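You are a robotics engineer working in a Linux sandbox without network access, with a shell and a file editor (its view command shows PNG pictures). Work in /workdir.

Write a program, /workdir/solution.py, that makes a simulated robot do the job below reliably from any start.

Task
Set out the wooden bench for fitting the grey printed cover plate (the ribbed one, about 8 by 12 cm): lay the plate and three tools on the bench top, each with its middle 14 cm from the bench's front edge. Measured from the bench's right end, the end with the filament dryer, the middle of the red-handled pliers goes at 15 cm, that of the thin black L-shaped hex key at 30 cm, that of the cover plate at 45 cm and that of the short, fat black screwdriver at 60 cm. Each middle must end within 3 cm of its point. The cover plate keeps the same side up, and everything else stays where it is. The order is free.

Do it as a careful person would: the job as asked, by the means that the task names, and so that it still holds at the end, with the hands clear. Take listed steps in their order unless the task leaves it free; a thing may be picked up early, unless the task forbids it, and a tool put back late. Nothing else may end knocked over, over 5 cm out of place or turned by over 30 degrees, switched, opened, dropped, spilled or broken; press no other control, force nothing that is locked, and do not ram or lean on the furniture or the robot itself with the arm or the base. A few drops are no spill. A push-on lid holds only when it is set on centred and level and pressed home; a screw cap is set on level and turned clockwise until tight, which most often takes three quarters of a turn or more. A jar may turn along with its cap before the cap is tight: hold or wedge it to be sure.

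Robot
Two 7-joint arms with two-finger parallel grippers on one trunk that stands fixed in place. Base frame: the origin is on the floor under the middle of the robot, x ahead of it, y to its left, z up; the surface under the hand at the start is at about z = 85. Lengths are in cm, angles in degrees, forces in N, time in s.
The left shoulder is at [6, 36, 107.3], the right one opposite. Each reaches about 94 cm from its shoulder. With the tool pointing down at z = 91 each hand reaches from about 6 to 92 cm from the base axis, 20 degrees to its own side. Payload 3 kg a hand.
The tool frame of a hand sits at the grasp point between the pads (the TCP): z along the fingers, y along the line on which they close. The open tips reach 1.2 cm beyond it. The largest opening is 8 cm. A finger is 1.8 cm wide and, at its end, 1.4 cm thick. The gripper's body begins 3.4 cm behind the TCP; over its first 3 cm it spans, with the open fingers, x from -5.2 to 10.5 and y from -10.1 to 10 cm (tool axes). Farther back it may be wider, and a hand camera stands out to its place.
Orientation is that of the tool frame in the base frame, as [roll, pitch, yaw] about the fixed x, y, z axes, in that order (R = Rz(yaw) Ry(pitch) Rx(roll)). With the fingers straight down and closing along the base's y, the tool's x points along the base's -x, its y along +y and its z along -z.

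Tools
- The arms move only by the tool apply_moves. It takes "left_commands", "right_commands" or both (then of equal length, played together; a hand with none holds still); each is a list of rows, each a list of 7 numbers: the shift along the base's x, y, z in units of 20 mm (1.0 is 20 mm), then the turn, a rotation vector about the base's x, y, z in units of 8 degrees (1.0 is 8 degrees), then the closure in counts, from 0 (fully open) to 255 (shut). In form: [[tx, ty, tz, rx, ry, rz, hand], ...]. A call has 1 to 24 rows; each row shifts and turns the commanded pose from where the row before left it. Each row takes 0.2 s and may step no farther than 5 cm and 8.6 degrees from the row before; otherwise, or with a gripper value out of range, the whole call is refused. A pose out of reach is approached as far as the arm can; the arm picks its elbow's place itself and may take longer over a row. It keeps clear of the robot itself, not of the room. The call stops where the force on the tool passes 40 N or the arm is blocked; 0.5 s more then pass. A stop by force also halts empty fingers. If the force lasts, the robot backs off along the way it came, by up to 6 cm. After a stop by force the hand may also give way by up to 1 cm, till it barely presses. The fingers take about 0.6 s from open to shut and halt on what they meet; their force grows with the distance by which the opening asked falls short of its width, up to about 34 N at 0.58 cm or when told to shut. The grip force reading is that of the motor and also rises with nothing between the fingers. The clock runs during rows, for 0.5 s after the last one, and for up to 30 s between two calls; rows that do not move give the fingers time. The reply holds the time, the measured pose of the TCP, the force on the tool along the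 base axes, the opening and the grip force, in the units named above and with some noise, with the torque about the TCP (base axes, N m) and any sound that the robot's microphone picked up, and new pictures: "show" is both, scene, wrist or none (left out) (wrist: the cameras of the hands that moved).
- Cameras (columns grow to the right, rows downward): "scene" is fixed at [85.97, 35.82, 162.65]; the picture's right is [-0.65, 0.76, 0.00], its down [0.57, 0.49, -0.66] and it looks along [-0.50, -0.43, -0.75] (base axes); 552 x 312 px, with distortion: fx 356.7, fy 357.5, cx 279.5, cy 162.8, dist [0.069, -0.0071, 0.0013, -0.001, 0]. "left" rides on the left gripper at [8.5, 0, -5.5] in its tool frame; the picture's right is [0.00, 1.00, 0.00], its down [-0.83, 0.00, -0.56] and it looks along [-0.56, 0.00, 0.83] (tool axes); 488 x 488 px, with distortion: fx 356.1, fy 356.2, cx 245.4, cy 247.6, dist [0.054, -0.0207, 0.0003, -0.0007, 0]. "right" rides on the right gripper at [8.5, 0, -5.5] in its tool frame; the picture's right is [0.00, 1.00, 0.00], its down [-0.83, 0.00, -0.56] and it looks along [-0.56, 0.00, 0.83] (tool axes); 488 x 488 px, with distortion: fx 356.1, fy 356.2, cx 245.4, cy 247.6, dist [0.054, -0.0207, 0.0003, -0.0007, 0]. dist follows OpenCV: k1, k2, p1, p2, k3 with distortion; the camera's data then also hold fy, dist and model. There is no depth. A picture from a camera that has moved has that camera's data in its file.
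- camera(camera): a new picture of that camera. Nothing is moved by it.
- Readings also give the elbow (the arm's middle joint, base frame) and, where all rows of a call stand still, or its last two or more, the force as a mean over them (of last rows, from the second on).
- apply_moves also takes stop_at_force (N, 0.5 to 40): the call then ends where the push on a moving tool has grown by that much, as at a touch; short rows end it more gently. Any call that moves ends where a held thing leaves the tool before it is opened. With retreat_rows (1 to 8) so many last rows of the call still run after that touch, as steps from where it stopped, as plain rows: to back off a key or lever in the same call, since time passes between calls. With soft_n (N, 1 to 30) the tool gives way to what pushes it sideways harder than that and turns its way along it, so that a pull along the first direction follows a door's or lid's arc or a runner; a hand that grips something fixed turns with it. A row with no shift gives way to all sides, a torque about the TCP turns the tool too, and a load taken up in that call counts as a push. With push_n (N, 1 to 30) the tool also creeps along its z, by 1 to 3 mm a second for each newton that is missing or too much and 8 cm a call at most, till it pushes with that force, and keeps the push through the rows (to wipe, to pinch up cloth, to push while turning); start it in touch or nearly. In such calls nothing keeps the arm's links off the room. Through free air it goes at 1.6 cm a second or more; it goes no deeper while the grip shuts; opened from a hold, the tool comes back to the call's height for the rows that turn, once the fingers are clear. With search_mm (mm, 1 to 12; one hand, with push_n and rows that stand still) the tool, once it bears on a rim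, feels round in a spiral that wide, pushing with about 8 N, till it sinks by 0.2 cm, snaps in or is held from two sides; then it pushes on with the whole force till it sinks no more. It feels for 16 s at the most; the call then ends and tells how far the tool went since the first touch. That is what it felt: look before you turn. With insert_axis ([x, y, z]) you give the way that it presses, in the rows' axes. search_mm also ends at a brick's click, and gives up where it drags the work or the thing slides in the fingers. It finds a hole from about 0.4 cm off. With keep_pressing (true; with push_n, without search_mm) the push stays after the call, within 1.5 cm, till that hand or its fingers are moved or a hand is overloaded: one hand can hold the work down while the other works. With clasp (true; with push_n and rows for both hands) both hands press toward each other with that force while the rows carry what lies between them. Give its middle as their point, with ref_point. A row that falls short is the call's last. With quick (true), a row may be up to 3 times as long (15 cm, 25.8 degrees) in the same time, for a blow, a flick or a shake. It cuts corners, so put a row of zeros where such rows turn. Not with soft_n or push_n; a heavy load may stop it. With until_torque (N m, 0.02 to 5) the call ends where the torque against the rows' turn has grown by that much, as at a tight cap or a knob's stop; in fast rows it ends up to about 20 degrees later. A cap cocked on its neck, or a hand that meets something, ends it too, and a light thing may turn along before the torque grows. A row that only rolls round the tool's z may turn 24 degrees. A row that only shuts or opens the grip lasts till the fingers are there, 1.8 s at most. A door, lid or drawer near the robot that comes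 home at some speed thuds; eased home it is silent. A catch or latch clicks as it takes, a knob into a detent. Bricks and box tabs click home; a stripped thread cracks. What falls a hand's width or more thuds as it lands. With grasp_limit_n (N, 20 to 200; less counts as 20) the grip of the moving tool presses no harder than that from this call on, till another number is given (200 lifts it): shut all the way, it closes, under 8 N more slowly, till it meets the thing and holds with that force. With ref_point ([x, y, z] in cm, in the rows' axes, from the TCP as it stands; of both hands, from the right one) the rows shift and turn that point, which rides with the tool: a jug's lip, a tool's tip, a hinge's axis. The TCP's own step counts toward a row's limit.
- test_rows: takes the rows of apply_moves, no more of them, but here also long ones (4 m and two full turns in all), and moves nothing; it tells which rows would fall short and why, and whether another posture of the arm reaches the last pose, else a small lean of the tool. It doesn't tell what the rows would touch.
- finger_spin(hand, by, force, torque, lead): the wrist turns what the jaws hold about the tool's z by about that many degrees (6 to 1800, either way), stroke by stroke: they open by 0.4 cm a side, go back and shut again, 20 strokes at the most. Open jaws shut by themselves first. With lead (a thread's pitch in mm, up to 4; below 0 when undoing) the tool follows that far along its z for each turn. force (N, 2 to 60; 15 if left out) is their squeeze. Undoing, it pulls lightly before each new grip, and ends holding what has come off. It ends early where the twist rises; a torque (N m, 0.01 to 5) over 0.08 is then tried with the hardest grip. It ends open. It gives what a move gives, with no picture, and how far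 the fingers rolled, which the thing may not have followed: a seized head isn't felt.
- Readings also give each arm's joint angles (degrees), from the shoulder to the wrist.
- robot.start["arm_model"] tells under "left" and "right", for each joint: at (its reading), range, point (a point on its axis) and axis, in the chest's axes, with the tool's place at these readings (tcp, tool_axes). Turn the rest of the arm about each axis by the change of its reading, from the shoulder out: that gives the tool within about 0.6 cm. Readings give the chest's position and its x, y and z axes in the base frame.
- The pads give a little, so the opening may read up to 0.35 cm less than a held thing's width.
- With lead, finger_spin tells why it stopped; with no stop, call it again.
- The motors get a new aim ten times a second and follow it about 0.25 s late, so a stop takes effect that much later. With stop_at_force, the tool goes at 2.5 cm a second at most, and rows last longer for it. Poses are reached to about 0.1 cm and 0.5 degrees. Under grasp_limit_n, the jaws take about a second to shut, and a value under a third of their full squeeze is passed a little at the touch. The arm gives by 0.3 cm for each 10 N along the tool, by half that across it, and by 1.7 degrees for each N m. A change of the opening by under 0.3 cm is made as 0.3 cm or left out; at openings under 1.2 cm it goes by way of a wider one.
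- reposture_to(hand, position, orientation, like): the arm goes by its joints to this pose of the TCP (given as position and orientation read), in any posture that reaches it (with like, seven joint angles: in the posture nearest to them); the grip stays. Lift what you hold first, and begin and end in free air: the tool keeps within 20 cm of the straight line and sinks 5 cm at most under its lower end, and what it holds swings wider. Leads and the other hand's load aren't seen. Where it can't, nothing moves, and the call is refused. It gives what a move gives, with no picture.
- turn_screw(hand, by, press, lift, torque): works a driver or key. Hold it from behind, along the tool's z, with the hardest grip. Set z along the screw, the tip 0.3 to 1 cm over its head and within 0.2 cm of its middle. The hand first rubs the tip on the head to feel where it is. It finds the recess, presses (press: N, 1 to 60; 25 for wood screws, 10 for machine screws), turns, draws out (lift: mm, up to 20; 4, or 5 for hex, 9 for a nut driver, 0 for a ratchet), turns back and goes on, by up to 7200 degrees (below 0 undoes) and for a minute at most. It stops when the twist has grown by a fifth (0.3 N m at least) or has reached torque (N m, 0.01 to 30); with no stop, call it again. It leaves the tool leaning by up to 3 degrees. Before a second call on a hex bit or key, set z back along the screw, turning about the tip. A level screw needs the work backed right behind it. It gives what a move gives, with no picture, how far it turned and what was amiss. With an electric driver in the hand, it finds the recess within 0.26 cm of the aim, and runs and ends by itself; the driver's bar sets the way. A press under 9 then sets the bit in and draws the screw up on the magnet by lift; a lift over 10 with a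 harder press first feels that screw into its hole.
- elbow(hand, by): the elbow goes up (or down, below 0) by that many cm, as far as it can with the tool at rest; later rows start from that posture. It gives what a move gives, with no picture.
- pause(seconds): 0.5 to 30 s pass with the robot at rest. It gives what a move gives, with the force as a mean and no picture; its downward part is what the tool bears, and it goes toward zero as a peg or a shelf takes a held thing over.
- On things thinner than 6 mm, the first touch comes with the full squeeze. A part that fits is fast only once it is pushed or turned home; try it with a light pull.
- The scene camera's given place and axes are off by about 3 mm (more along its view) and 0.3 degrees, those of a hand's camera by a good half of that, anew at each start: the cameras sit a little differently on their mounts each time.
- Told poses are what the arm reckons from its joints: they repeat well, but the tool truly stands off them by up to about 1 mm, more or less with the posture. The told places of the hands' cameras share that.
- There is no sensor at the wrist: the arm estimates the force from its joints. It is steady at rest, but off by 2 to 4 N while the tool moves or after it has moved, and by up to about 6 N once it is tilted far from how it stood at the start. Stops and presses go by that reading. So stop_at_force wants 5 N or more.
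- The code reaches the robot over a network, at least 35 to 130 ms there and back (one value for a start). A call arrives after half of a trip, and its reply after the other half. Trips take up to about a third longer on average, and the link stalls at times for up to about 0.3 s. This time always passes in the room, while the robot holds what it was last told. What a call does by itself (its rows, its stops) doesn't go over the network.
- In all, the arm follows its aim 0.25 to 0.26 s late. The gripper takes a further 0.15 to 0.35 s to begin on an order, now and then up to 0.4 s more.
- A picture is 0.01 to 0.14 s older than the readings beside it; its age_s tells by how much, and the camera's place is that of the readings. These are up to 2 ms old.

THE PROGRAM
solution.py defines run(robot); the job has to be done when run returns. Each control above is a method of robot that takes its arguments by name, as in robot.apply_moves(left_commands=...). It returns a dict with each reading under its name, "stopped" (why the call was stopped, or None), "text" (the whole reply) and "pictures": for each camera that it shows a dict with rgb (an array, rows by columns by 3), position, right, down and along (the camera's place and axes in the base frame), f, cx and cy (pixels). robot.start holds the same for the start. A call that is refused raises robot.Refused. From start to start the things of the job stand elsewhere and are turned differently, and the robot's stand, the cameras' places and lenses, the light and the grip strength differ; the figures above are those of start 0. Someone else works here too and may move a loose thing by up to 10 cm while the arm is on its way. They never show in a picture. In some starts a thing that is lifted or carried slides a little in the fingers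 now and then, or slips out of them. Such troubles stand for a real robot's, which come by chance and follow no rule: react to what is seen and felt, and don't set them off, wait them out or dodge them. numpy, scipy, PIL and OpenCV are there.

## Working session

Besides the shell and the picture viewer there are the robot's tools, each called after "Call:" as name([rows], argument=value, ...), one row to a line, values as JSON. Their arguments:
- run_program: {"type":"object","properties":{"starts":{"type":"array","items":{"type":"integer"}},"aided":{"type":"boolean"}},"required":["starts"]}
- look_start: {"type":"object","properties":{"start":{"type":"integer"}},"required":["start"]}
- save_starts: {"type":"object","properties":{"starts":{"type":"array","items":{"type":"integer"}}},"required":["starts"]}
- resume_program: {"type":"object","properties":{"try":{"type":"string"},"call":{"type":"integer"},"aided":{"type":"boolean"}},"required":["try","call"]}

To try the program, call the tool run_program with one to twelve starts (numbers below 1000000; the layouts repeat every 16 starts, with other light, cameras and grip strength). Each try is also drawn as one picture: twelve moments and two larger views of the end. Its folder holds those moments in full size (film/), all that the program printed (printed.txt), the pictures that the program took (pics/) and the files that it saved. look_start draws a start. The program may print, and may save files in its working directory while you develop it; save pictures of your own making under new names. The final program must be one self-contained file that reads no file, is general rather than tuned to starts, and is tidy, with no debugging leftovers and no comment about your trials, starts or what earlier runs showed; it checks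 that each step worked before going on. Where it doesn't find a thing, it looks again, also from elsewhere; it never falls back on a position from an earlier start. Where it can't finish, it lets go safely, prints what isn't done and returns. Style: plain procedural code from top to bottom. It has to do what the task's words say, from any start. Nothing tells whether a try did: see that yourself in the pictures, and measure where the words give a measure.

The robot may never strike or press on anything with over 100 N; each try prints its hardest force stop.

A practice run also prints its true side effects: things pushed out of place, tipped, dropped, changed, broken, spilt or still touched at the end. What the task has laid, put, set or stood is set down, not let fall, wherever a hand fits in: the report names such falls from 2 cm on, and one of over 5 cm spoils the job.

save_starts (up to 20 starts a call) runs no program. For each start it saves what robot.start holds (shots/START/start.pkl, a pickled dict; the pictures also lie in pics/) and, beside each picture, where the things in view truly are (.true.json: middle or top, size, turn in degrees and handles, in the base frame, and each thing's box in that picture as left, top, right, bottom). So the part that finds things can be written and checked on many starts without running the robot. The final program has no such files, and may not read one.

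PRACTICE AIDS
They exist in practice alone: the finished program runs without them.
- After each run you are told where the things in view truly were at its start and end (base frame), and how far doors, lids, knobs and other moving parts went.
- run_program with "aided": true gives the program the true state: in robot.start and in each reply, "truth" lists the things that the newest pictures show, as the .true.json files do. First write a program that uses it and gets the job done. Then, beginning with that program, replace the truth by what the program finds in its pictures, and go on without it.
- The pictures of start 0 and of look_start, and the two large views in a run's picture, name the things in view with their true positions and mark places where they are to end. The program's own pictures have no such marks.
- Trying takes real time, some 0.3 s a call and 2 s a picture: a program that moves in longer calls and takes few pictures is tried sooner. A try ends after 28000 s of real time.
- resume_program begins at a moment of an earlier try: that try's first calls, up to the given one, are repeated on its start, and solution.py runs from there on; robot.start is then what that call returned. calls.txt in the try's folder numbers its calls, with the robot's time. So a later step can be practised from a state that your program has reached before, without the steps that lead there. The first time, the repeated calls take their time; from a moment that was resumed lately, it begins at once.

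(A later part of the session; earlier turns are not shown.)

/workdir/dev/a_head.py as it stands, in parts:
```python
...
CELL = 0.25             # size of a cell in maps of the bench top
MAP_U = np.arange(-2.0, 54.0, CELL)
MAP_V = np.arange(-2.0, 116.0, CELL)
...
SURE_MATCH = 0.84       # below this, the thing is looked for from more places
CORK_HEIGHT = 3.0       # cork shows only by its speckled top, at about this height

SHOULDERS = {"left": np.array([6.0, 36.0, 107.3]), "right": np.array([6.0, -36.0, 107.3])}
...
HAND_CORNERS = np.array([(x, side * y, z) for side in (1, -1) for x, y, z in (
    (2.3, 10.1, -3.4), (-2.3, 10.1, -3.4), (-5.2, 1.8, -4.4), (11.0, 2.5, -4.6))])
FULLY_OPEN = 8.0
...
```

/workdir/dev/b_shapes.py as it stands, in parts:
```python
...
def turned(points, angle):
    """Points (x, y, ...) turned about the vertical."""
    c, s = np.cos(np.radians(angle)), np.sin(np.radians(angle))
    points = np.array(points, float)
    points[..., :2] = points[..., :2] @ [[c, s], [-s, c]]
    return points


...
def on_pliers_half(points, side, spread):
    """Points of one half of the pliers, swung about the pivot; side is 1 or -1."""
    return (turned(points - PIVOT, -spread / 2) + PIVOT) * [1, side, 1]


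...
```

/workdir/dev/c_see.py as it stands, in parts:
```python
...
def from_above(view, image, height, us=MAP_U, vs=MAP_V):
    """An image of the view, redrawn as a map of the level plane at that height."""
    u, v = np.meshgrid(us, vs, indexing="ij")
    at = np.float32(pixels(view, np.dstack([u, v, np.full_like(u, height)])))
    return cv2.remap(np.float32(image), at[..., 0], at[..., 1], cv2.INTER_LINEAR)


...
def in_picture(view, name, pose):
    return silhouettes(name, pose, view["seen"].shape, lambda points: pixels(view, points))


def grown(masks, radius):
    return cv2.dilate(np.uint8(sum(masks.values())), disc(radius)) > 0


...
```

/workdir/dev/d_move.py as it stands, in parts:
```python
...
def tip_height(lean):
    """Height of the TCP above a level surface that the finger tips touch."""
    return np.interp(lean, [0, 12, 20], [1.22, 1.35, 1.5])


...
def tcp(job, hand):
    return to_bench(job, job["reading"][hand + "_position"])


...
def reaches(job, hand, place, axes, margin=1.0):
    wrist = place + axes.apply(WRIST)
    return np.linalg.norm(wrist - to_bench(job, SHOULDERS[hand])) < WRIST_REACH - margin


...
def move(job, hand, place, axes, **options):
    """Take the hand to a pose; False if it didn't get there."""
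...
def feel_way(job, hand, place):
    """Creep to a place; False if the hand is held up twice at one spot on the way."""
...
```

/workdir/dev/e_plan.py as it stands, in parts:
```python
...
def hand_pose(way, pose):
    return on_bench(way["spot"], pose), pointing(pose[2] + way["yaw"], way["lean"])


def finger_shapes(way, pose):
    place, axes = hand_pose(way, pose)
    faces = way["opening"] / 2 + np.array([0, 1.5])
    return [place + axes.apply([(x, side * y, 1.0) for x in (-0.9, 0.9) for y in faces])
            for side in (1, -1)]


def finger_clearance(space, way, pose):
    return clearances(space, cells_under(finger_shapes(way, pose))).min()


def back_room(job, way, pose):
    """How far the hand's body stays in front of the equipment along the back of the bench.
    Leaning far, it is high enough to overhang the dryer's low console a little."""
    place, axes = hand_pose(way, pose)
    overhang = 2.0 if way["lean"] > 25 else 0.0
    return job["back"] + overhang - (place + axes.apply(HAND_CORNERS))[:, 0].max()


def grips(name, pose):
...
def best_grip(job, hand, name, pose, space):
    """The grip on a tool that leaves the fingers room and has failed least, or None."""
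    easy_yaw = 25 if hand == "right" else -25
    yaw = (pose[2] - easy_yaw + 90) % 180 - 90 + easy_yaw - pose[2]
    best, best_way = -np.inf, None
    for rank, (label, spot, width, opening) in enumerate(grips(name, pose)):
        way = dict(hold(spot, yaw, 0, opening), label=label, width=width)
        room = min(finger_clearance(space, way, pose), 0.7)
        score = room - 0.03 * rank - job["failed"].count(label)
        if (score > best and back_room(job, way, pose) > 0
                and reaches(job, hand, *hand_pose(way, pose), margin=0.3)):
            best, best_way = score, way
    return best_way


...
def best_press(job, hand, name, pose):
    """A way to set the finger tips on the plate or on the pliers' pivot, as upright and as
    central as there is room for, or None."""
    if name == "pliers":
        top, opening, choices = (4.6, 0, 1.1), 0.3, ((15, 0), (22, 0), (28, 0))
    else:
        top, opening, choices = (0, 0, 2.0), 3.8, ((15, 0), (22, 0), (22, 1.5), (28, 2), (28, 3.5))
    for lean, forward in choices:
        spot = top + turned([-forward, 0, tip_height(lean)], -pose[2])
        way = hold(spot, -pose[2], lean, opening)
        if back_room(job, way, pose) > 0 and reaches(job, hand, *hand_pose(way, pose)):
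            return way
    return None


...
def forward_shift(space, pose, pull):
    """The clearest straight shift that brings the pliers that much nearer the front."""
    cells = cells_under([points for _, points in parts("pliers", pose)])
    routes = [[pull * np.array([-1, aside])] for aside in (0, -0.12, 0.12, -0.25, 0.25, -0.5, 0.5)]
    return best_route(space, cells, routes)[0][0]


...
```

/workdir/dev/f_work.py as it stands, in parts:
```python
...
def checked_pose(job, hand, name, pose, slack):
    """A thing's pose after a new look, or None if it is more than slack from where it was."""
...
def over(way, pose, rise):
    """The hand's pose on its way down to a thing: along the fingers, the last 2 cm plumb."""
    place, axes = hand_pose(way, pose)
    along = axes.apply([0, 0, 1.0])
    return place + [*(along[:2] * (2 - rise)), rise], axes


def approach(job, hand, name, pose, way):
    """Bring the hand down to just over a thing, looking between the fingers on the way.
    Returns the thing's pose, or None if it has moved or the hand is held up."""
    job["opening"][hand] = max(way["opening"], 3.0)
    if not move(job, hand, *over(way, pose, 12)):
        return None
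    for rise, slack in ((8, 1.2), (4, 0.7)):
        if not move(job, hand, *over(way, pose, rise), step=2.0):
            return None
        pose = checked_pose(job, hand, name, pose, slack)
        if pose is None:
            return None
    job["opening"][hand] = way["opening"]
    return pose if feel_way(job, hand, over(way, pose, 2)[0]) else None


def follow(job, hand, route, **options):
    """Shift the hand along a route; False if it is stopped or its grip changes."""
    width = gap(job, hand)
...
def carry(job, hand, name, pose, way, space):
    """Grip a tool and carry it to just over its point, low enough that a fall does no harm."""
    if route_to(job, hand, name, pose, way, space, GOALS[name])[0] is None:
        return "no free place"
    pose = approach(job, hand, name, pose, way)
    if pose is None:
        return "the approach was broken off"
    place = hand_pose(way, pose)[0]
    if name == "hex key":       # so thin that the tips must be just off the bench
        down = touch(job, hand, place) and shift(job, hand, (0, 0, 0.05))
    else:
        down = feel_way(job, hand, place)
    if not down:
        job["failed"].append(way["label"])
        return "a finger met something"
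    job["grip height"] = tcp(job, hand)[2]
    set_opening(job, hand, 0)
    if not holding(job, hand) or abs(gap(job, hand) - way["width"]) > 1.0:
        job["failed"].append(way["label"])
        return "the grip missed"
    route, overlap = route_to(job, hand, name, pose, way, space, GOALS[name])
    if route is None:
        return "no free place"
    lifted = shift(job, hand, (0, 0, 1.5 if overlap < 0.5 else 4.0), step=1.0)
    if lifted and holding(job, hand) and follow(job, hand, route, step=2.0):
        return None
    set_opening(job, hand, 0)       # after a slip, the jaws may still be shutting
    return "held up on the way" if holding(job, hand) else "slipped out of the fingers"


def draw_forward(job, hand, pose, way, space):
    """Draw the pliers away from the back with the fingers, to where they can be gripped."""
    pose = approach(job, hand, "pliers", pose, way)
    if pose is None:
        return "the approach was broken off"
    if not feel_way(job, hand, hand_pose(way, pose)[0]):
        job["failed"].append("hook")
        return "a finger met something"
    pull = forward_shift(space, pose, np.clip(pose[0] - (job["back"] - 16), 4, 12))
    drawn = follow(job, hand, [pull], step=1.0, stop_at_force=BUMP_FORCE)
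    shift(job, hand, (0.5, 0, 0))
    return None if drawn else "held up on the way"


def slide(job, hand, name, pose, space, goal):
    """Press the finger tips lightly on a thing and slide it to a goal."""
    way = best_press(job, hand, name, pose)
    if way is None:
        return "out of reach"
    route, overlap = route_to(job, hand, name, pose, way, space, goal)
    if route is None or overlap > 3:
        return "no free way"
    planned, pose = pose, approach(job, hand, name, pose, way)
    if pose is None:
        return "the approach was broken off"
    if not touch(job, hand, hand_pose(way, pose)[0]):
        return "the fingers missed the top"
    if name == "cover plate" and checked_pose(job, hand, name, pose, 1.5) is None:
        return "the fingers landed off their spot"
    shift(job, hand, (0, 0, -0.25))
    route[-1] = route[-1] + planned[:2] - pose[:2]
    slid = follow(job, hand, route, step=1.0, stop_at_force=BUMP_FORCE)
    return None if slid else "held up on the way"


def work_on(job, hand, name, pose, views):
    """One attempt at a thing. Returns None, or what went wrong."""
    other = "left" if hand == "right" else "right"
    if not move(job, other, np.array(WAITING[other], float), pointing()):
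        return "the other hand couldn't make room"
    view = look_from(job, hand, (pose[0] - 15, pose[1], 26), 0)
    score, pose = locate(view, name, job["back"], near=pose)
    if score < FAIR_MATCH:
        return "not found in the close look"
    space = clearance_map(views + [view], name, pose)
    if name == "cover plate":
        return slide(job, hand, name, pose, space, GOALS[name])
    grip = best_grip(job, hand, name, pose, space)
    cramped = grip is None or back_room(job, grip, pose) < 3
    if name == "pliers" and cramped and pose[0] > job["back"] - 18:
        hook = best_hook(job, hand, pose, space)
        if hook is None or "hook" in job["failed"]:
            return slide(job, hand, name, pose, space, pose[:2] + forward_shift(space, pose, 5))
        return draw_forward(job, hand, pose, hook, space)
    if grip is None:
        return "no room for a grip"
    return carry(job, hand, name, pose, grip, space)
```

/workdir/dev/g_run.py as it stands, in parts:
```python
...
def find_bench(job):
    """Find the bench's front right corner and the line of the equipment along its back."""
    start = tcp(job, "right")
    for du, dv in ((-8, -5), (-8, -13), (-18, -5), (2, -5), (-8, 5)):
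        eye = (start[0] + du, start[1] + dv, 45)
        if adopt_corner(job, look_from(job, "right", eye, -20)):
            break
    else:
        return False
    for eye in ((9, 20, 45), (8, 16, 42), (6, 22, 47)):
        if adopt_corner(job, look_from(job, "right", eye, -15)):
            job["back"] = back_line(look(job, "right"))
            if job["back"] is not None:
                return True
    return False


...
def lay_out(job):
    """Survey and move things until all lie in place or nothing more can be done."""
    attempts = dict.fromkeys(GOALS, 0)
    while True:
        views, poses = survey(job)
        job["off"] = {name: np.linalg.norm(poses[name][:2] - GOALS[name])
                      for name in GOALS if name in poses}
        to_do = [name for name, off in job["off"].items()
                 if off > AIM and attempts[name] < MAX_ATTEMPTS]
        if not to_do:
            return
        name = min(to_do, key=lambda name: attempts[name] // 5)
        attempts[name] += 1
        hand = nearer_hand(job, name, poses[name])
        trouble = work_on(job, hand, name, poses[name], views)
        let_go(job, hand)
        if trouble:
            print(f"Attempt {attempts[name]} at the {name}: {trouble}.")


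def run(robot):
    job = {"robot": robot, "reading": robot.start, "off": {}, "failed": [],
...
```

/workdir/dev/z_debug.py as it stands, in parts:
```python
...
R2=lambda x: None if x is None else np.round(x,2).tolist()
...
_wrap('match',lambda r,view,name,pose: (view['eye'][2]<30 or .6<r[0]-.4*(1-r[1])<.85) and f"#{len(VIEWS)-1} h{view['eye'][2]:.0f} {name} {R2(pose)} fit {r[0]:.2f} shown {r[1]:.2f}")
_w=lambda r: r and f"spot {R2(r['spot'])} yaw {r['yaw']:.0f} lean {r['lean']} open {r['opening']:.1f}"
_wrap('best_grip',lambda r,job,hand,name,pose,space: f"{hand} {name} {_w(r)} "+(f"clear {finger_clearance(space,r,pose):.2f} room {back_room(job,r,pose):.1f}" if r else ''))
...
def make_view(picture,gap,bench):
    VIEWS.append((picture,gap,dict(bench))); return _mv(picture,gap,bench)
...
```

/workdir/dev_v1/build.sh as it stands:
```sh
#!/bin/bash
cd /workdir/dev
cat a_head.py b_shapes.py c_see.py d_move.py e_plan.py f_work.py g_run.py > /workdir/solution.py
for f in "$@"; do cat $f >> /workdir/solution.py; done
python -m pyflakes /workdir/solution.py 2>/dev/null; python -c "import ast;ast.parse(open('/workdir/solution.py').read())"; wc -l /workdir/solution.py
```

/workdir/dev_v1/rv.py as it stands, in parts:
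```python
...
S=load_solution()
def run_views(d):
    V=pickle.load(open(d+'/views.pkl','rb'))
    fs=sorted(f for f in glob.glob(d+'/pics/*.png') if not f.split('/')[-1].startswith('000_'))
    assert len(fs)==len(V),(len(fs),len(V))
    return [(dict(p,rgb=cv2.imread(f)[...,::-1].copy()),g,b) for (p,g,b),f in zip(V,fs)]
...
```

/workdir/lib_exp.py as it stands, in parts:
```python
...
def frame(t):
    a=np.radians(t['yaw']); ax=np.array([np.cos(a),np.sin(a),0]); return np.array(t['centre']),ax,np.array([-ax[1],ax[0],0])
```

View /workdir/viz/c55.png

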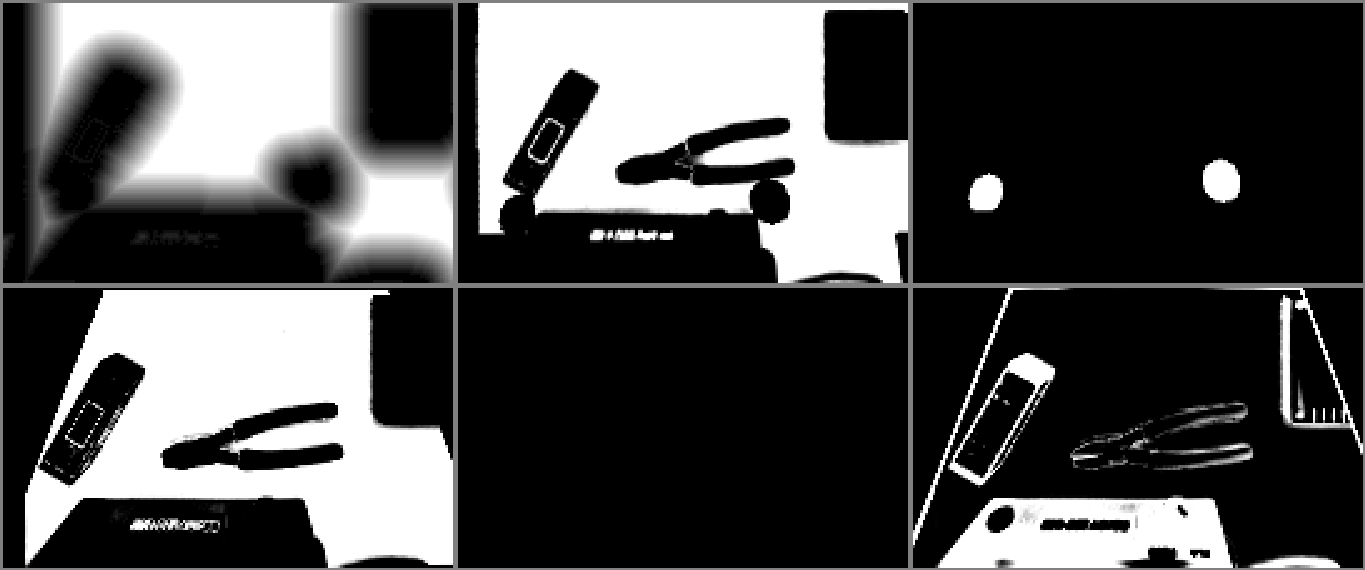

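```bash
cd /workdir/dev; cat > t_cork3.py <<'E'
from rv import *
from multiprocessing import Pool
def one(d):
    V=run_views(d); T=[];F=[]
    for k in range(3,len(V)):
        v=S.make_view(*V[k])
        if v['eye'][2]<22: continue
        m=np.uint8(S.from_above(v,v['cork']*v['seen'],3)>.5)
        n,l,st,c=cv2.connectedComponentsWithStats(m)
        for i in range(1,n):
            a=st[i,4]/16; u,vv=S.MAP_U[0]+c[i][1]/4,S.MAP_V[0]+c[i][0]/4
            (T if abs(u-34)<6 and abs(vv-50)<5 else F).append((round(a),round(u),round(vv),round(v['eye'][1]),round(v['eye'][2])))
    return d.split('/')[-1],T,F
ds=[d for d in sorted(glob.glob('/workdir/runs/01[0-47]*')) if glob.glob(d+'/views.pkl')]
for n,T,F in Pool(8).map(one,ds):
    left=[t[0] for t in T if t[3]>60 and t[4]>40]
    print(n,'true(left survey)',(min(left),max(left),len(left)) if left else None,'others',sorted(t[0] for t in T if not(t[3]>60 and t[4]>40))[::3],'FALSE',sorted(F)[::-1][:2])
E
nproc; time python t_cork3.py
```

```text
2
010_start0 true(left survey) (50, 69, 7) others [43, 85, 90, 94] FALSE []
010_start1 true(left survey) (93, 94, 8) others [13, 37, 62, 68] FALSE []
010_start4 true(left survey) (97, 103, 11) others [50, 59, 85, 87, 88, 90] FALSE [(22, 36, 57, 68, 45), (21, 36, 57, 68, 45)]
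010_start5 true(left survey) (91, 102, 6) others [54, 97, 98] FALSE [(26, 36, 57, 68, 45), (23, 35, 57, 68, 45)]
010_start7 true(left survey) (91, 94, 7) others [8, 16, 62, 75, 86] FALSE []
010_start8 true(left survey) (88, 100, 6) others [18, 70, 82] FALSE [(24, 33, 66, 68, 45), (23, 36, 57, 68, 45)]
011_start18 true(left survey) (100, 104, 7) others [11, 20] FALSE []
011_start22 true(left survey) (82, 91, 7) others [34, 101, 110] FALSE []
011_start25 true(left survey) (89, 97, 8) others [80, 95, 96, 97] FALSE []
011_start26 true(left survey) (84, 89, 7) others [47, 75, 82] FALSE []
011_start27 true(left survey) (96, 100, 9) others [74, 86, 89, 91] FALSE [(25, 36, 57, 68, 45), (22, 36, 58, 68, 45)]
011_start28 true(left survey) (87, 97, 8) others [26, 108, 115, 117] FALSE [(12, 38, 5, 24, 45), (11, 39, 5, 24, 45)]
011_start29 true(left survey) (97, 100, 7) others [15, 102, 104, 111] FALSE [(11, 39, 4, 24, 45), (4, 27, 100, 81, 26)]
011_start30 true(left survey) (94, 97, 8) others [18, 85, 87, 89] FALSE [(26, 28, 51, 64, 26), (8, 34, 85, 82, 26)]
011_start31 true(left survey) (99, 104, 8) others [80, 94, 95, 98] FALSE [(18, 36, 57, 68, 45), (16, 36, 58, 68, 45)]
012_start19 true(left survey) (92, 101, 10) others [24, 57, 98, 100, 103] FALSE [(17, 36, 57, 68, 45), (10, 39, 5, 24, 45)]
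012_start21 true(left survey) (84, 91, 7) others [52, 95, 98] FALSE [(12, 39, 5, 24, 45), (12, 39, 5, 24, 45)]
012_start23 true(left survey) (92, 97, 7) others [40, 95, 97, 102] FALSE []
012_start24 true(left survey) (90, 94, 7) others [84, 105, 112] FALSE [(11, 28, 51, 70, 26), (4, 33, 45, 40, 26)]
013_start32 true(left survey) (9, 89, 7) others [42, 89, 90] FALSE []
013_start33 true(left survey) (90, 99, 6) others [79, 96, 106] FALSE [(30, 28, 51, 68, 26), (25, 35, 57, 68, 45)]
013_start34 true(left survey) (94, 97, 8) others [54, 73, 79, 88] FALSE []
013_start35 true(left survey) (84, 91, 8) others [23, 96, 96, 98] FALSE []
013_start38 true(left survey) (88, 92, 6) others [9, 36, 60] FALSE []
013_start41 true(left survey) (92, 106, 6) others [75, 85, 88] FALSE [(13, 36, 58, 68, 45), (12, 36, 58, 68, 45)]
013_start44 true(left survey) (88, 105, 9) others [59, 100, 108, 112] FALSE [(30, 36, 57, 68, 45), (30, 36, 57, 68, 45)]
013_start47 true(left survey) (94, 97, 7) others [80, 100, 111] FALSE [(12, 39, 5, 24, 45), (11, 39, 5, 24, 45)]
014_start32 true(left survey) (10, 83, 9) others [42, 89, 93, 93] FALSE []
014_start34 true(left survey) (95, 96, 6) others [58, 70, 76] FALSE []
014_start37 true(left survey) (91, 95, 7) others [53, 92, 95] FALSE []
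014_start44 true(left survey) (91, 104, 8) others [36, 104, 112, 115] FALSE [(30, 36, 57, 68, 45), (30, 36, 57, 68, 45)]
017_start55 true(left survey) (88, 93, 10) others [15, 97, 102, 109, 111] FALSE [(13, 38, 29, 24, 45), (10, 39, 5, 24, 45)]
real	0m34.293s
user	1m4.325s
sys	0m1.753s
```

Call:
resume_program(try="015_start55", call=28)

```text
start 55: the program ran to its end; ended at 461 s after 246 calls; force stops 0; side effects: none; picture: runs/018_start55/film.png
truly, at the start (base frame, cm): pliers middle [79.3, -31.3, 85.8], turned -82.0 degrees; finishing bench top top [73.0, 36.0, 85.0], turned -90.0 degrees; grey printed cover plate middle [71.7, -15.4, 86.0], turned 0.0 degrees; stubby screwdriver middle [67.8, 13.6, 86.6], turned -90.0 degrees; hex key middle [58.0, 22.8, 85.2], turned 0.0 degrees; brass insert of the green block middle [76.5, 15.0, 86.6], slid to 0.0 (shut 0.0, open 0.6); green printed block middle [76.5, 15.0, 85.7], turned -90.0 degrees; brass insert of the white block middle [77.0, 23.0, 86.6], slid to 0.0 (shut 0.0, open 0.6); white printed block middle [77.0, 23.0, 85.7], turned -90.0 degrees; brass insert of the grey block middle [77.5, 7.0, 86.6], slid to 0.0 (shut 0.0, open 0.6); grey printed block middle [77.5, 7.0, 85.7], turned -90.0 degrees; support scrap middle [74.5, 37.3, 86.0], turned -97.0 degrees; yellow scrap tray middle [77.5, 36.5, 87.0], turned 0.0 degrees; support scrap middle [77.5, 36.5, 86.0], turned -88.0 degrees; sanding block middle [79.0, -4.0, 86.5], turned -5.0 degrees; support scrap middle [80.5, 35.7, 86.0], turned -79.0 degrees
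truly, at the end (base frame, cm): pliers middle [75.5, -31.2, 85.8], turned -96.0 degrees; finishing bench top top [73.0, 36.0, 85.0], turned -90.0 degrees; grey printed cover plate middle [59.0, -9.3, 86.0], turned 0.0 degrees; stubby screwdriver middle [59.1, 5.5, 86.6], turned -90.0 degrees; hex key middle [59.1, -24.5, 85.2], turned 0.0 degrees; heater lead middle [96.9, 9.5, 106.5]; brass insert of the green block middle [76.5, 15.0, 86.6], slid to 0.0 (shut 0.0, open 0.6); insert press handle middle [97.2, 17.4, 104.9], slid to -0.0 (shut 0.0, open 6.0); green printed block middle [76.5, 15.0, 85.7], turned -90.0 degrees; brass insert of the grey block middle [77.5, 7.0, 86.6], slid to 0.0 (shut 0.0, open 0.6); brass insert of the white block middle [77.0, 23.0, 86.6], slid to 0.0 (shut 0.0, open 0.6); grey printed block middle [77.5, 7.0, 85.7], turned -90.0 degrees; dryer dial middle [84.5, -30.0, 88.7], turned to -35.0 degrees (shut -35.0, open 35.0); white printed block middle [77.0, 23.0, 85.7], turned -90.0 degrees; orange desiccant cartridge middle [77.0, -46.0, 86.5], turned -30.0 degrees; dryer start key middle [84.6, -45.0, 88.8], slid to -0.0 (shut 0.0, open 0.3)
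truly, parts that move: brass insert of the green block slides from 0 (shut) to 6 (open) mm: 0 at the start, 0 to 0 on the way, 0 at the end; brass insert of the white block slides from 0 (shut) to 6 (open) mm: 0 at the start, 0 to 0 on the way, 0 at the end; brass insert of the grey block slides from 0 (shut) to 6 (open) mm: 0 at the start, 0 to 0 on the way, 0 at the end; insert press handle slides from 0 (shut) to 60 (open) mm: -0 at the start, -0 to -0 on the way, -0 at the end; dryer dial turns from -35 (shut) to 35 (open) degrees: -35 at the start, -35 to -34.8 on the way, -35 at the end; dryer start key slides from 0 (shut) to 3 (open) mm: -0 at the start, -0 to -0 on the way, -0 at the end; dryer lid turns from 0 (shut) to 100 (open) degrees: -0 at the start, -0 to -0 on the way, -0 at the end; insert press switch turns from -35 (shut) to 35 (open) degrees: -35 at the start, -35 to -35 on the way, -35 at the end
Attempt 1 at the pliers: the approach was broken off.
Attempt 2 at the pliers: the approach was broken off.
Attempt 3 at the pliers: the approach was broken off.
Attempt 4 at the pliers: the approach was broken off.
Attempt 5 at the pliers: the approach was broken off.
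Attempt 6 at the pliers: the approach was broken off.
Attempt 7 at the pliers: the approach was broken off.
Attempt 8 at the pliers: the approach was broken off.
Attempt 9 at the pliers: the approach was broken off.
Attempt 10 at the pliers: the approach was broken off.
Not done: pliers, last seen 19.5 cm from the goal.
Done: hex key, last seen 0.4 cm from the goal.
Done: screwdriver, last seen 0.1 cm from the goal.
Done: cover plate, last seen 0.3 cm from the goal.
```

```bash
cd /workdir; grep -v "match\] #[0-9]* h45" runs/018_start55/log.txt | head -16 | cut -c1-185; python - <<'E'
import cv2,glob,numpy as np
fs=sorted(glob.glob('/workdir/runs/018_start55/pics/*right.png'))
import json
sel=[f for f in fs if json.load(open(f[:-4]+'.json'))['position'][2]<115 and '000_' not in f][:3]
print(sel)
cv2.imwrite('/workdir/viz/c55.png',np.hstack([cv2.imread(f) for f in sel]))
E
```

```text
  [find_bench] {'origin': array([ 45.065, -54.445,  85.   ]), 'yaw': np.float64(-1.7763568394002505e-13)} back 40.5
  [survey] t51.4 n2 {'pliers': [31.98, 22.66, 256.19, 17.69], 'cover plate': [26.67, 38.61, -0.02, 0.0], 'hex key': [13.02, 77.06, 0.35, 0.0], 'screwdriver': [22.7, 67.83, 268.67, 0.0]}
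  [match] #5 h26 pliers [31.94, 22.8, 256.71, 17.48] fit 0.93 shown 1.00
  [best_grip] right pliers None 
  [best_hook] right spot [0.66, 3.77, 1.8] yaw 72 lean 28 open 8.0 clear 1.00 room 1.4
  [match] #6 h11 pliers [31.81, 22.76, 256.6, 16.01] fit 0.94 shown 0.85
  [match] #7 h7 pliers [31.83, 22.78, 257.37, 16.14] fit 0.94 shown 0.75
  [shift] t67.3 right by [0.77, -0.58, -2.06] -> [34.96, 21.65, 5.15] gap 7.98 F [-1.8, 0.3, -0.3] stopped in row 4 (right hand): the force on the tool changed by as much as was asked; 
  [shift] t68.6 right by [0.49, -0.36, -1.35] -> [35.0, 21.64, 5.13] gap 7.98 F [-2.3, 0.4, 1.5] stopped in row 3 (right hand): the force on the tool changed by as much as was asked; th
  [work_on] ==== right pliers: the approach was broken off
  [survey] t78.4 n2 {'pliers': [31.96, 22.61, 256.76, 17.34], 'cover plate': [26.57, 38.6, -0.05, 0.0], 'hex key': [12.96, 77.08, 0.2, 0.0], 'screwdriver': [22.67, 67.9, 268.47, 0.0]}
  [match] #10 h26 pliers [31.91, 22.79, 256.44, 17.55] fit 0.96 shown 1.00
  [best_grip] right pliers None 
  [best_hook] right spot [0.67, 3.77, 1.8] yaw 72 lean 28 open 8.0 clear 1.75 room 1.4
  [match] #11 h11 pliers [31.82, 22.79, 256.52, 16.3] fit 0.94 shown 0.84
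  [match] #12 h7 pliers [31.85, 22.8, 257.34, 16.18] fit 0.93 shown 0.76
['/workdir/runs/018_start55/pics/049_right.png', '/workdir/runs/018_start55/pics/053_right.png', '/workdir/runs/018_start55/pics/055_right.png']
```

View /workdir/viz/c55.png

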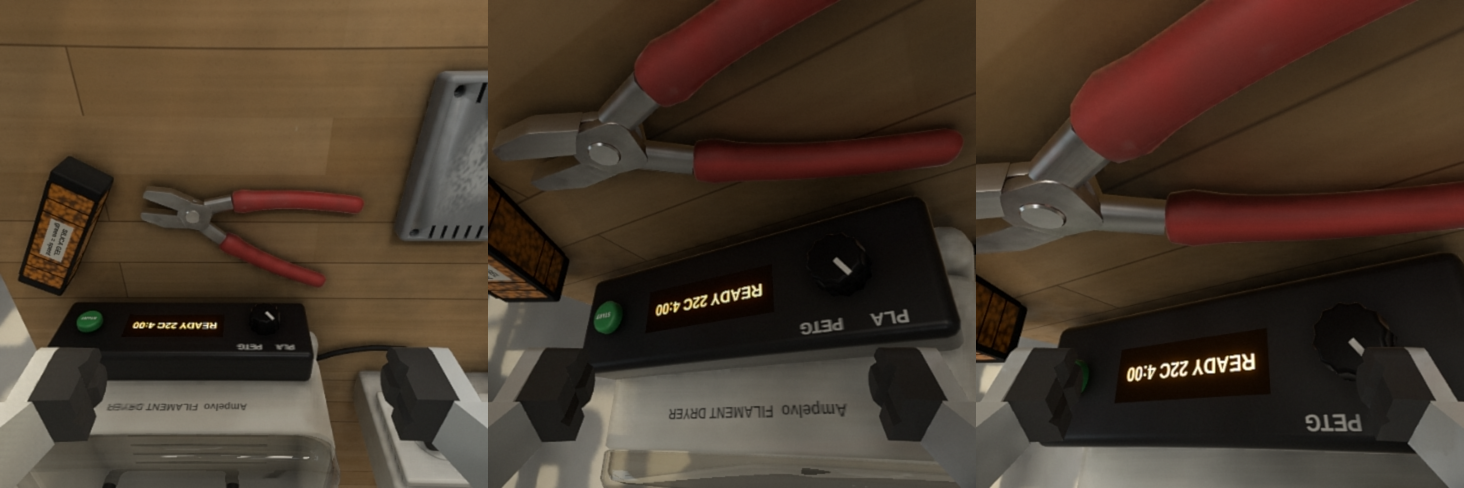

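```bash
cd /workdir/dev; python - <<'E'
import re
def sub(p,a,b):
    s=open(p).read(); assert s.count(a)==1,(p,a,s.count(a)); open(p,'w').write(s.replace(a,b))
def func(p,name,new):
    s=open(p).read(); m=re.search(r'^def '+name+r'\(.*?(?=\n\n\n|\n*\Z)',s,re.S|re.M); open(p,'w').write(s[:m.start()]+new.strip('\n')+s[m.end():])
func('c_see.py','clearance_map','''
def patches_over(area, cells):
    """Those map cells that belong to connected patches larger than that."""
    _, labels, stats, _ = cv2.connectedComponentsWithStats(np.uint8(cells))
    return (labels > 0) & (stats[labels, cv2.CC_STAT_AREA] * CELL ** 2 > area)


def clearance_map(views, name, pose):
    """For each cell of the bench top, the distance to anything but the named thing."""
    bare = taken = cork = np.zeros((len(MAP_U), len(MAP_V)), bool)
    for view in views:
        shown = view["seen"] * ~grown(in_picture(view, name, pose), 6)
        bare = bare | (from_above(view, shown * view["wood"], 0) > 0.5)
        taken = taken | (from_above(view, shown * (1 - view["wood"]), 0) > 0.5)
        cork = cork | patches_over(35, from_above(view, shown * view["cork"], CORK_HEIGHT) > 0.5)
    clutter = patches_over(3, taken & ~bare) | cork
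    return cv2.distanceTransform(np.uint8(~clutter), cv2.DIST_L2, 5) * CELL
''')
sub('a_head.py','''CORK_HEIGHT = 3.0       # cork shows only by its speckled top, at about this height
''','''CORK_HEIGHT = 3.0       # the sanding block shows only by its speckled top
CONSOLE_HEIGHT = 7.0    # of the dryer's console
DIAL_LENGTH = 1.8       # how far the controls stand out of the console
''')
func('e_plan.py','hold','''
def hold(label, spot, yaw, lean, opening):
    """A way to set the hand on a thing: TCP and yaw in the thing's own frame."""
    return {"label": label, "spot": np.array(spot, float), "yaw": yaw, "lean": lean,
            "opening": opening}
''')
func('e_plan.py','back_room','''
def back_room(job, way, pose):
    """How far the hand's body stays in front of the equipment along the back of the bench."""
    place, axes = hand_pose(way, pose)
    corners = place + axes.apply(HAND_CORNERS)
    overhang = np.where(corners[:, 2] > CONSOLE_HEIGHT + 1, 1.5, 0.0)
    return (job["back"] + overhang - corners[:, 0]).min()
''')
sub('e_plan.py','dict(hold(spot, yaw, 0, opening), label=label, width=width)','dict(hold(label, spot, yaw, 0, opening), width=width)')
func('e_plan.py','best_hook','''
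def hooks(pose):
    """The ways to set the fingers behind the pliers' head and handle, best first."""
    side = 1 if np.sin(np.radians(pose[2])) < 0 else -1
    head = np.array([4.7, side * 1.25, 0])
    for label, on_handle, opening in (("wide hook", (-4.6, 2.7, 0), FULLY_OPEN),
                                      ("narrow hook", (-1.8, 2.6, 0), 5.2)):
        handle = on_pliers_half(np.array(on_handle), side, max(pose[3], 0))
        behind = turned(head - handle, side * 90) / np.linalg.norm(head - handle)
        yaw = np.degrees(np.arctan2(behind[1], behind[0]))
        for lean, distance in ((20, 1.15), (28, 0.95)):
            spot = (head + handle) / 2 + distance * behind + [0, 0, tip_height(lean) + 0.3]
            yield hold(label, spot, yaw, lean, opening)


def best_hook(job, hand, pose, space):
    """The hook that has room, hasn't failed and keeps best off the dryer's controls, or None."""
    best, best_way = -np.inf, None
    for rank, way in enumerate(hooks(pose)):
        farthest = np.vstack(finger_shapes(way, pose))[:, 0].max()
        score = min(job["back"] - DIAL_LENGTH - farthest, 0) - 0.2 * rank
        if (score > best and way["label"] not in job["failed"]
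                and back_room(job, way, pose) > 0.5 and finger_clearance(space, way, pose) > 0
                and reaches(job, hand, *hand_pose(way, pose))):
            best, best_way = score, way
    return best_way
''')
sub('e_plan.py','''        way = hold(spot, -pose[2], lean, opening)
        if back_room(job, way, pose) > 0 and reaches(job, hand, *hand_pose(way, pose)):
            return way
    return None
''','''        way = hold(f"press on the {name} at {lean}, {forward}", spot, -pose[2], lean, opening)
        if back_room(job, way, pose) > 0.5 and reaches(job, hand, *hand_pose(way, pose)):
            ways.append(way)
    return min(ways, key=lambda way: job["failed"].count(way["label"]), default=None)
''')
sub('e_plan.py','''    for lean, forward in choices:
''','''    ways = []
    for lean, forward in choices:
''')
sub('e_plan.py','''    """A way to set the finger tips on the plate or on the pliers' pivot, as upright and as
    central as there is room for, or None."""''','''    """A way to set the finger tips on the plate or on the pliers' pivot, or None: of those
    that have failed least, the most upright and central one that there is room for."""''')
func('f_work.py','approach','''
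def approach(job, hand, name, pose, way):
    """Bring the hand down to just over a thing, looking between the fingers on the way.
    Returns the thing's pose, or None if it has moved or the hand is held up."""
    job["opening"][hand] = max(way["opening"], 3.0)
    free = move(job, hand, *over(way, pose, 12))
    for rise, slack in ((8, 1.2), (4, 0.7)):
        free = free and move(job, hand, *over(way, pose, rise), step=2.0)
        if free:
            pose = checked_pose(job, hand, name, pose, slack)
            if pose is None:
                return None
    job["opening"][hand] = way["opening"]
    if free and feel_way(job, hand, over(way, pose, 2)[0]):
        return pose
    job["failed"].append(way["label"])
    return None
''')
sub('f_work.py','job["failed"].append("hook")','job["failed"].append(way["label"])')
sub('f_work.py','if hook is None or "hook" in job["failed"]:','if hook is None:')
sub('f_work.py','''        return "the fingers missed the top"''','''        job["failed"].append(way["label"])
        return "the fingers missed the top"''')
sub('g_run.py','''    start = tcp(job, "right")
    for du, dv in ((-8, -5), (-8, -13), (-18, -5), (2, -5), (-8, 5)):
        eye = (start[0] + du, start[1] + dv, 45)
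''','''    for ahead, aside in ((38, 4), (38, -4), (28, 4), (48, 4), (38, 14)):
        eye = (SHOULDERS["right"][0] + ahead, SHOULDERS["right"][1] + aside, 45)
''')
sub('g_run.py','''            print(f"Attempt {attempts[name]} at the {name}: {trouble}.")
''','''            print(f"Attempt {attempts[name]} at the {name}: {trouble}.")
        else:
            job["failed"].clear()
''')
sub('z_debug.py','''f"spot {R2(r['spot'])}''','''f"{r['label']} spot {R2(r['spot'])}''')
E
./build.sh z_debug.py; cat > t_hook.py <<'E'
from rv import *
for d in sorted(glob.glob('/workdir/runs/01[0-478]*')):
    V=run_views(d) if '018' not in d else None
    if V is None: continue
    L=open(d+'/log.txt').read(); back=float(re.search(r'back ([\d.]+)',L)[1])
    m=re.search(r'\[match\] #(\d+) h2\d pliers (\[.*\]) fit',L); i=int(m[1]); pose=np.array(eval(m[2]))
    job={'bench':V[i][2],'back':back,'failed':[]}
    space=S.clearance_map([S.make_view(*V[k]) for k in (i-2,i-1,i)],'pliers',pose)
    w=S.best_hook(job,'right',pose,space)
    if pose[0]>31.5 or w is None or w['label']!='wide hook': print(d.split('/')[-1],pose[:2],back,w and (w['label'],w['lean'],round(S.back_room(job,w,pose),1),S.finger_clearance(space,w,pose).round(1)))
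pose=np.array([31.94, 22.8, 256.71, 17.48]); w=S.best_hook(job,'right',pose,space); print(w, [f[:,:2].max(0).round(1) for f in S.finger_shapes(w,pose)])
E
python t_hook.py
```

```text
904 /workdir/solution.py
010_start4 [32.13 22.35] 40.0 ('wide hook', 20, np.float64(1.4), np.float32(4.5))
010_start5 [35.   22.82] 40.25 ('wide hook', 28, np.float64(1.3), np.float32(1.5))
010_start7 [35.31 22.77] 41.0 ('wide hook', 28, np.float64(1.7), np.float32(1.8))
011_start18 [32.56 23.58] 40.25 ('wide hook', 20, np.float64(1.2), np.float32(4.0))
011_start22 [31.65 24.94] 40.5 ('wide hook', 20, np.float64(2.3), np.float32(5.2))
011_start25 [31.74 25.12] 40.5 ('wide hook', 20, np.float64(2.3), np.float32(5.0))
011_start26 [33.61 23.86] 40.0 ('wide hook', 28, np.float64(2.4), np.float32(3.0))
011_start27 [32.13 22.32] 40.0 ('wide hook', 20, np.float64(1.4), np.float32(4.2))
011_start29 [32.78 23.99] 40.75 ('wide hook', 20, np.float64(1.5), np.float32(4.2))
012_start19 [34.66 23.37] 40.25 ('wide hook', 28, np.float64(1.6), np.float32(2.0))
012_start21 [35.26 22.77] 40.5 ('wide hook', 28, np.float64(1.3), np.float32(1.5))
012_start23 [35.02 22.68] 40.5 ('wide hook', 28, np.float64(1.5), np.float32(1.8))
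013_start34 [32.4  23.67] 40.0 ('wide hook', 20, np.float64(1.1), np.float32(4.0))
013_start35 [34.55 23.38] 40.5 ('wide hook', 28, np.float64(2.0), np.float32(2.2))
013_start38 [31.67 24.77] 40.5 ('wide hook', 20, np.float64(2.3), np.float32(4.9))
014_start34 [32.33 23.66] 40.25 ('wide hook', 20, np.float64(1.4), np.float32(4.0))
014_start37 [35.31 22.81] 40.25 ('wide hook', 28, np.float64(1.0), np.float32(1.8))
017_start55 [34.98 22.78] 40.5 ('wide hook', 28, np.float64(1.6), np.float32(1.8))Traceback (most recent call last):
  File "/workdir/dev/t_hook.py", line 11, in <module>
    pose=np.array([31.94, 22.8, 256.71, 17.48]); w=S.best_hook(job,'right',pose,space); print(w, [f[:,:2].max(0).round(1) for f in S.finger_shapes(w,pose)])
                                                                                                                                   ~~~~~~~~~~~~~~~^^^^^^^^
  File "sol", line 491, in finger_shapes
  File "sol", line 487, in hand_pose
TypeError: 'NoneType' object is not subscriptable
```

```bash
cd /workdir/dev; python - <<'E'
import re
def sub(p,a,b):
    s=open(p).read(); assert s.count(a)==1,(p,a,s.count(a)); open(p,'w').write(s.replace(a,b))
def func(p,name,new):
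    s=open(p).read(); m=re.search(r'^def '+name+r'\(.*?(?=\n\n\n|\n*\Z)',s,re.S|re.M); open(p,'w').write(s[:m.start()]+new.strip('\n')+s[m.end():])
func('e_plan.py','hooks','''
def hooks(pose):
    """The ways to set the fingers behind the pliers' head and handle, best first:
    wide apart and in line with the pliers, or closer together and square to the bench."""
    side = 1 if np.sin(np.radians(pose[2])) < 0 else -1
    head = np.array([4.7, side * 1.25, 0])
    far, near = on_pliers_half(np.array([(-4.6, 2.7, 0), (-1.5, 2.55, 0)]), side, max(pose[3], 0))
    in_line = np.degrees(np.arctan2(head[1] - far[1], head[0] - far[0])) + side * 90
    for label, handle, yaw in (("wide hook", far, in_line), ("square hook", near, -pose[2])):
        stagger, span, _ = np.abs(turned(head - handle, -yaw))
        for lean, distance in ((20, 1.15), (28, 0.95)):
            offset = turned([distance + 0.65 * stagger, 0, tip_height(lean) + 0.3], yaw)
            if span > 4:
                yield hold(label, (head + handle) / 2 + offset, yaw, lean,
                           min(span - 1.4, FULLY_OPEN))
''')
sub('f_work.py','''    cramped = grip is None or back_room(job, grip, pose) < 3
    if name == "pliers" and cramped and pose[0] > job["back"] - 18:
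        hook = best_hook(job, hand, pose, space)
        if hook is None:
            return slide(job, hand, name, pose, space, pose[:2] + forward_shift(space, pose, 5))
        return draw_forward(job, hand, pose, hook, space)
''','''    room = -np.inf if grip is None else back_room(job, grip, pose)
    if name == "pliers" and room < DIAL_LENGTH + 1 and pose[0] > job["back"] - 18:
        hook = best_hook(job, hand, pose, space)
        if hook is not None:
            return draw_forward(job, hand, pose, hook, space)
        if room < DIAL_LENGTH:
            return slide(job, hand, name, pose, space, pose[:2] + forward_shift(space, pose, 5))
''')
E
./build.sh z_debug.py; python t_hook.py | cut -c1-200 | awk '{print}' | tail -7;  python t_hook.py | grep -c square
```

```text
907 /workdir/solution.py
013_start34 [32.4  23.67] 40.0 ('wide hook', 20, np.float64(1.1), np.float32(4.0))
013_start35 [34.55 23.38] 40.5 ('wide hook', 28, np.float64(2.0), np.float32(2.2))
013_start38 [31.67 24.77] 40.5 ('wide hook', 20, np.float64(2.3), np.float32(4.9))
014_start34 [32.33 23.66] 40.25 ('wide hook', 20, np.float64(1.4), np.float32(4.0))
014_start37 [35.31 22.81] 40.25 ('wide hook', 28, np.float64(1.0), np.float32(1.8))
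017_start55 [34.98 22.78] 40.5 ('wide hook', 28, np.float64(1.6), np.float32(1.8))
{'label': 'square hook', 'spot': array([1.09083718, 5.494492  , 1.8       ]), 'yaw': np.float64(-256.71), 'lean': 28, 'opening': np.float64(3.673565093568629)} [array([38.3, 23.8]), array([38.3, 18.6]
1
```

Call:
resume_program(try="015_start55", call=28)

```text
start 55: the program ran to its end; ended at 272 s after 135 calls; force stops 0; side effects: none; picture: runs/019_start55/film.png
truly, at the start (base frame, cm): pliers middle [79.3, -31.3, 85.8], turned -82.0 degrees; finishing bench top top [73.0, 36.0, 85.0], turned -90.0 degrees; grey printed cover plate middle [71.7, -15.4, 86.0], turned 0.0 degrees; stubby screwdriver middle [67.8, 13.6, 86.6], turned -90.0 degrees; hex key middle [58.0, 22.8, 85.2], turned 0.0 degrees; brass insert of the green block middle [76.5, 15.0, 86.6], slid to 0.0 (shut 0.0, open 0.6); green printed block middle [76.5, 15.0, 85.7], turned -90.0 degrees; brass insert of the white block middle [77.0, 23.0, 86.6], slid to 0.0 (shut 0.0, open 0.6); white printed block middle [77.0, 23.0, 85.7], turned -90.0 degrees; brass insert of the grey block middle [77.5, 7.0, 86.6], slid to 0.0 (shut 0.0, open 0.6); grey printed block middle [77.5, 7.0, 85.7], turned -90.0 degrees; support scrap middle [74.5, 37.3, 86.0], turned -97.0 degrees; yellow scrap tray middle [77.5, 36.5, 87.0], turned 0.0 degrees; support scrap middle [77.5, 36.5, 86.0], turned -88.0 degrees; sanding block middle [79.0, -4.0, 86.5], turned -5.0 degrees; support scrap middle [80.5, 35.7, 86.0], turned -79.0 degrees
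truly, at the end (base frame, cm): pliers middle [58.4, -39.0, 85.8], turned -110.0 degrees; finishing bench top top [73.0, 36.0, 85.0], turned -90.0 degrees; grey printed cover plate middle [59.0, -9.0, 86.0], turned 0.0 degrees; stubby screwdriver middle [59.1, 5.7, 86.6], turned -91.0 degrees; hex key middle [59.1, -24.3, 85.2], turned 0.0 degrees; heater lead middle [96.9, 9.5, 106.5]; brass insert of the green block middle [76.5, 15.0, 86.6], slid to 0.0 (shut 0.0, open 0.6); insert press handle middle [97.2, 17.4, 104.9], slid to -0.0 (shut 0.0, open 6.0); green printed block middle [76.5, 15.0, 85.7], turned -90.0 degrees; brass insert of the grey block middle [77.5, 7.0, 86.6], slid to 0.0 (shut 0.0, open 0.6); brass insert of the white block middle [77.0, 23.0, 86.6], slid to 0.0 (shut 0.0, open 0.6); grey printed block middle [77.5, 7.0, 85.7], turned -90.0 degrees; dryer dial middle [84.4, -30.0, 88.7], turned to -35.0 degrees (shut -35.0, open 35.0); white printed block middle [77.0, 23.0, 85.7], turned -90.0 degrees; orange desiccant cartridge middle [77.0, -46.0, 86.5], turned -30.0 degrees; dryer start key middle [84.6, -45.0, 88.8], slid to -0.0 (shut 0.0, open 0.3)
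truly, parts that move: brass insert of the green block slides from 0 (shut) to 6 (open) mm: 0 at the start, 0 to 0 on the way, 0 at the end; brass insert of the white block slides from 0 (shut) to 6 (open) mm: 0 at the start, 0 to 0 on the way, 0 at the end; brass insert of the grey block slides from 0 (shut) to 6 (open) mm: 0 at the start, 0 to 0 on the way, 0 at the end; insert press handle slides from 0 (shut) to 60 (open) mm: -0 at the start, -0 to -0 on the way, -0 at the end; dryer dial turns from -35 (shut) to 35 (open) degrees: -35 at the start, -35 to -35 on the way, -35 at the end; dryer start key slides from 0 (shut) to 3 (open) mm: -0 at the start, -0 to -0 on the way, -0 at the end; dryer lid turns from 0 (shut) to 100 (open) degrees: -0 at the start, -0 to -0 on the way, -0 at the end; insert press switch turns from -35 (shut) to 35 (open) degrees: -35 at the start, -35 to -35 on the way, -35 at the end
Done: pliers, last seen 0.5 cm from the goal.
Done: hex key, last seen 0.4 cm from the goal.
Done: screwdriver, last seen 0.2 cm from the goal.
Done: cover plate, last seen 0.3 cm from the goal.
```

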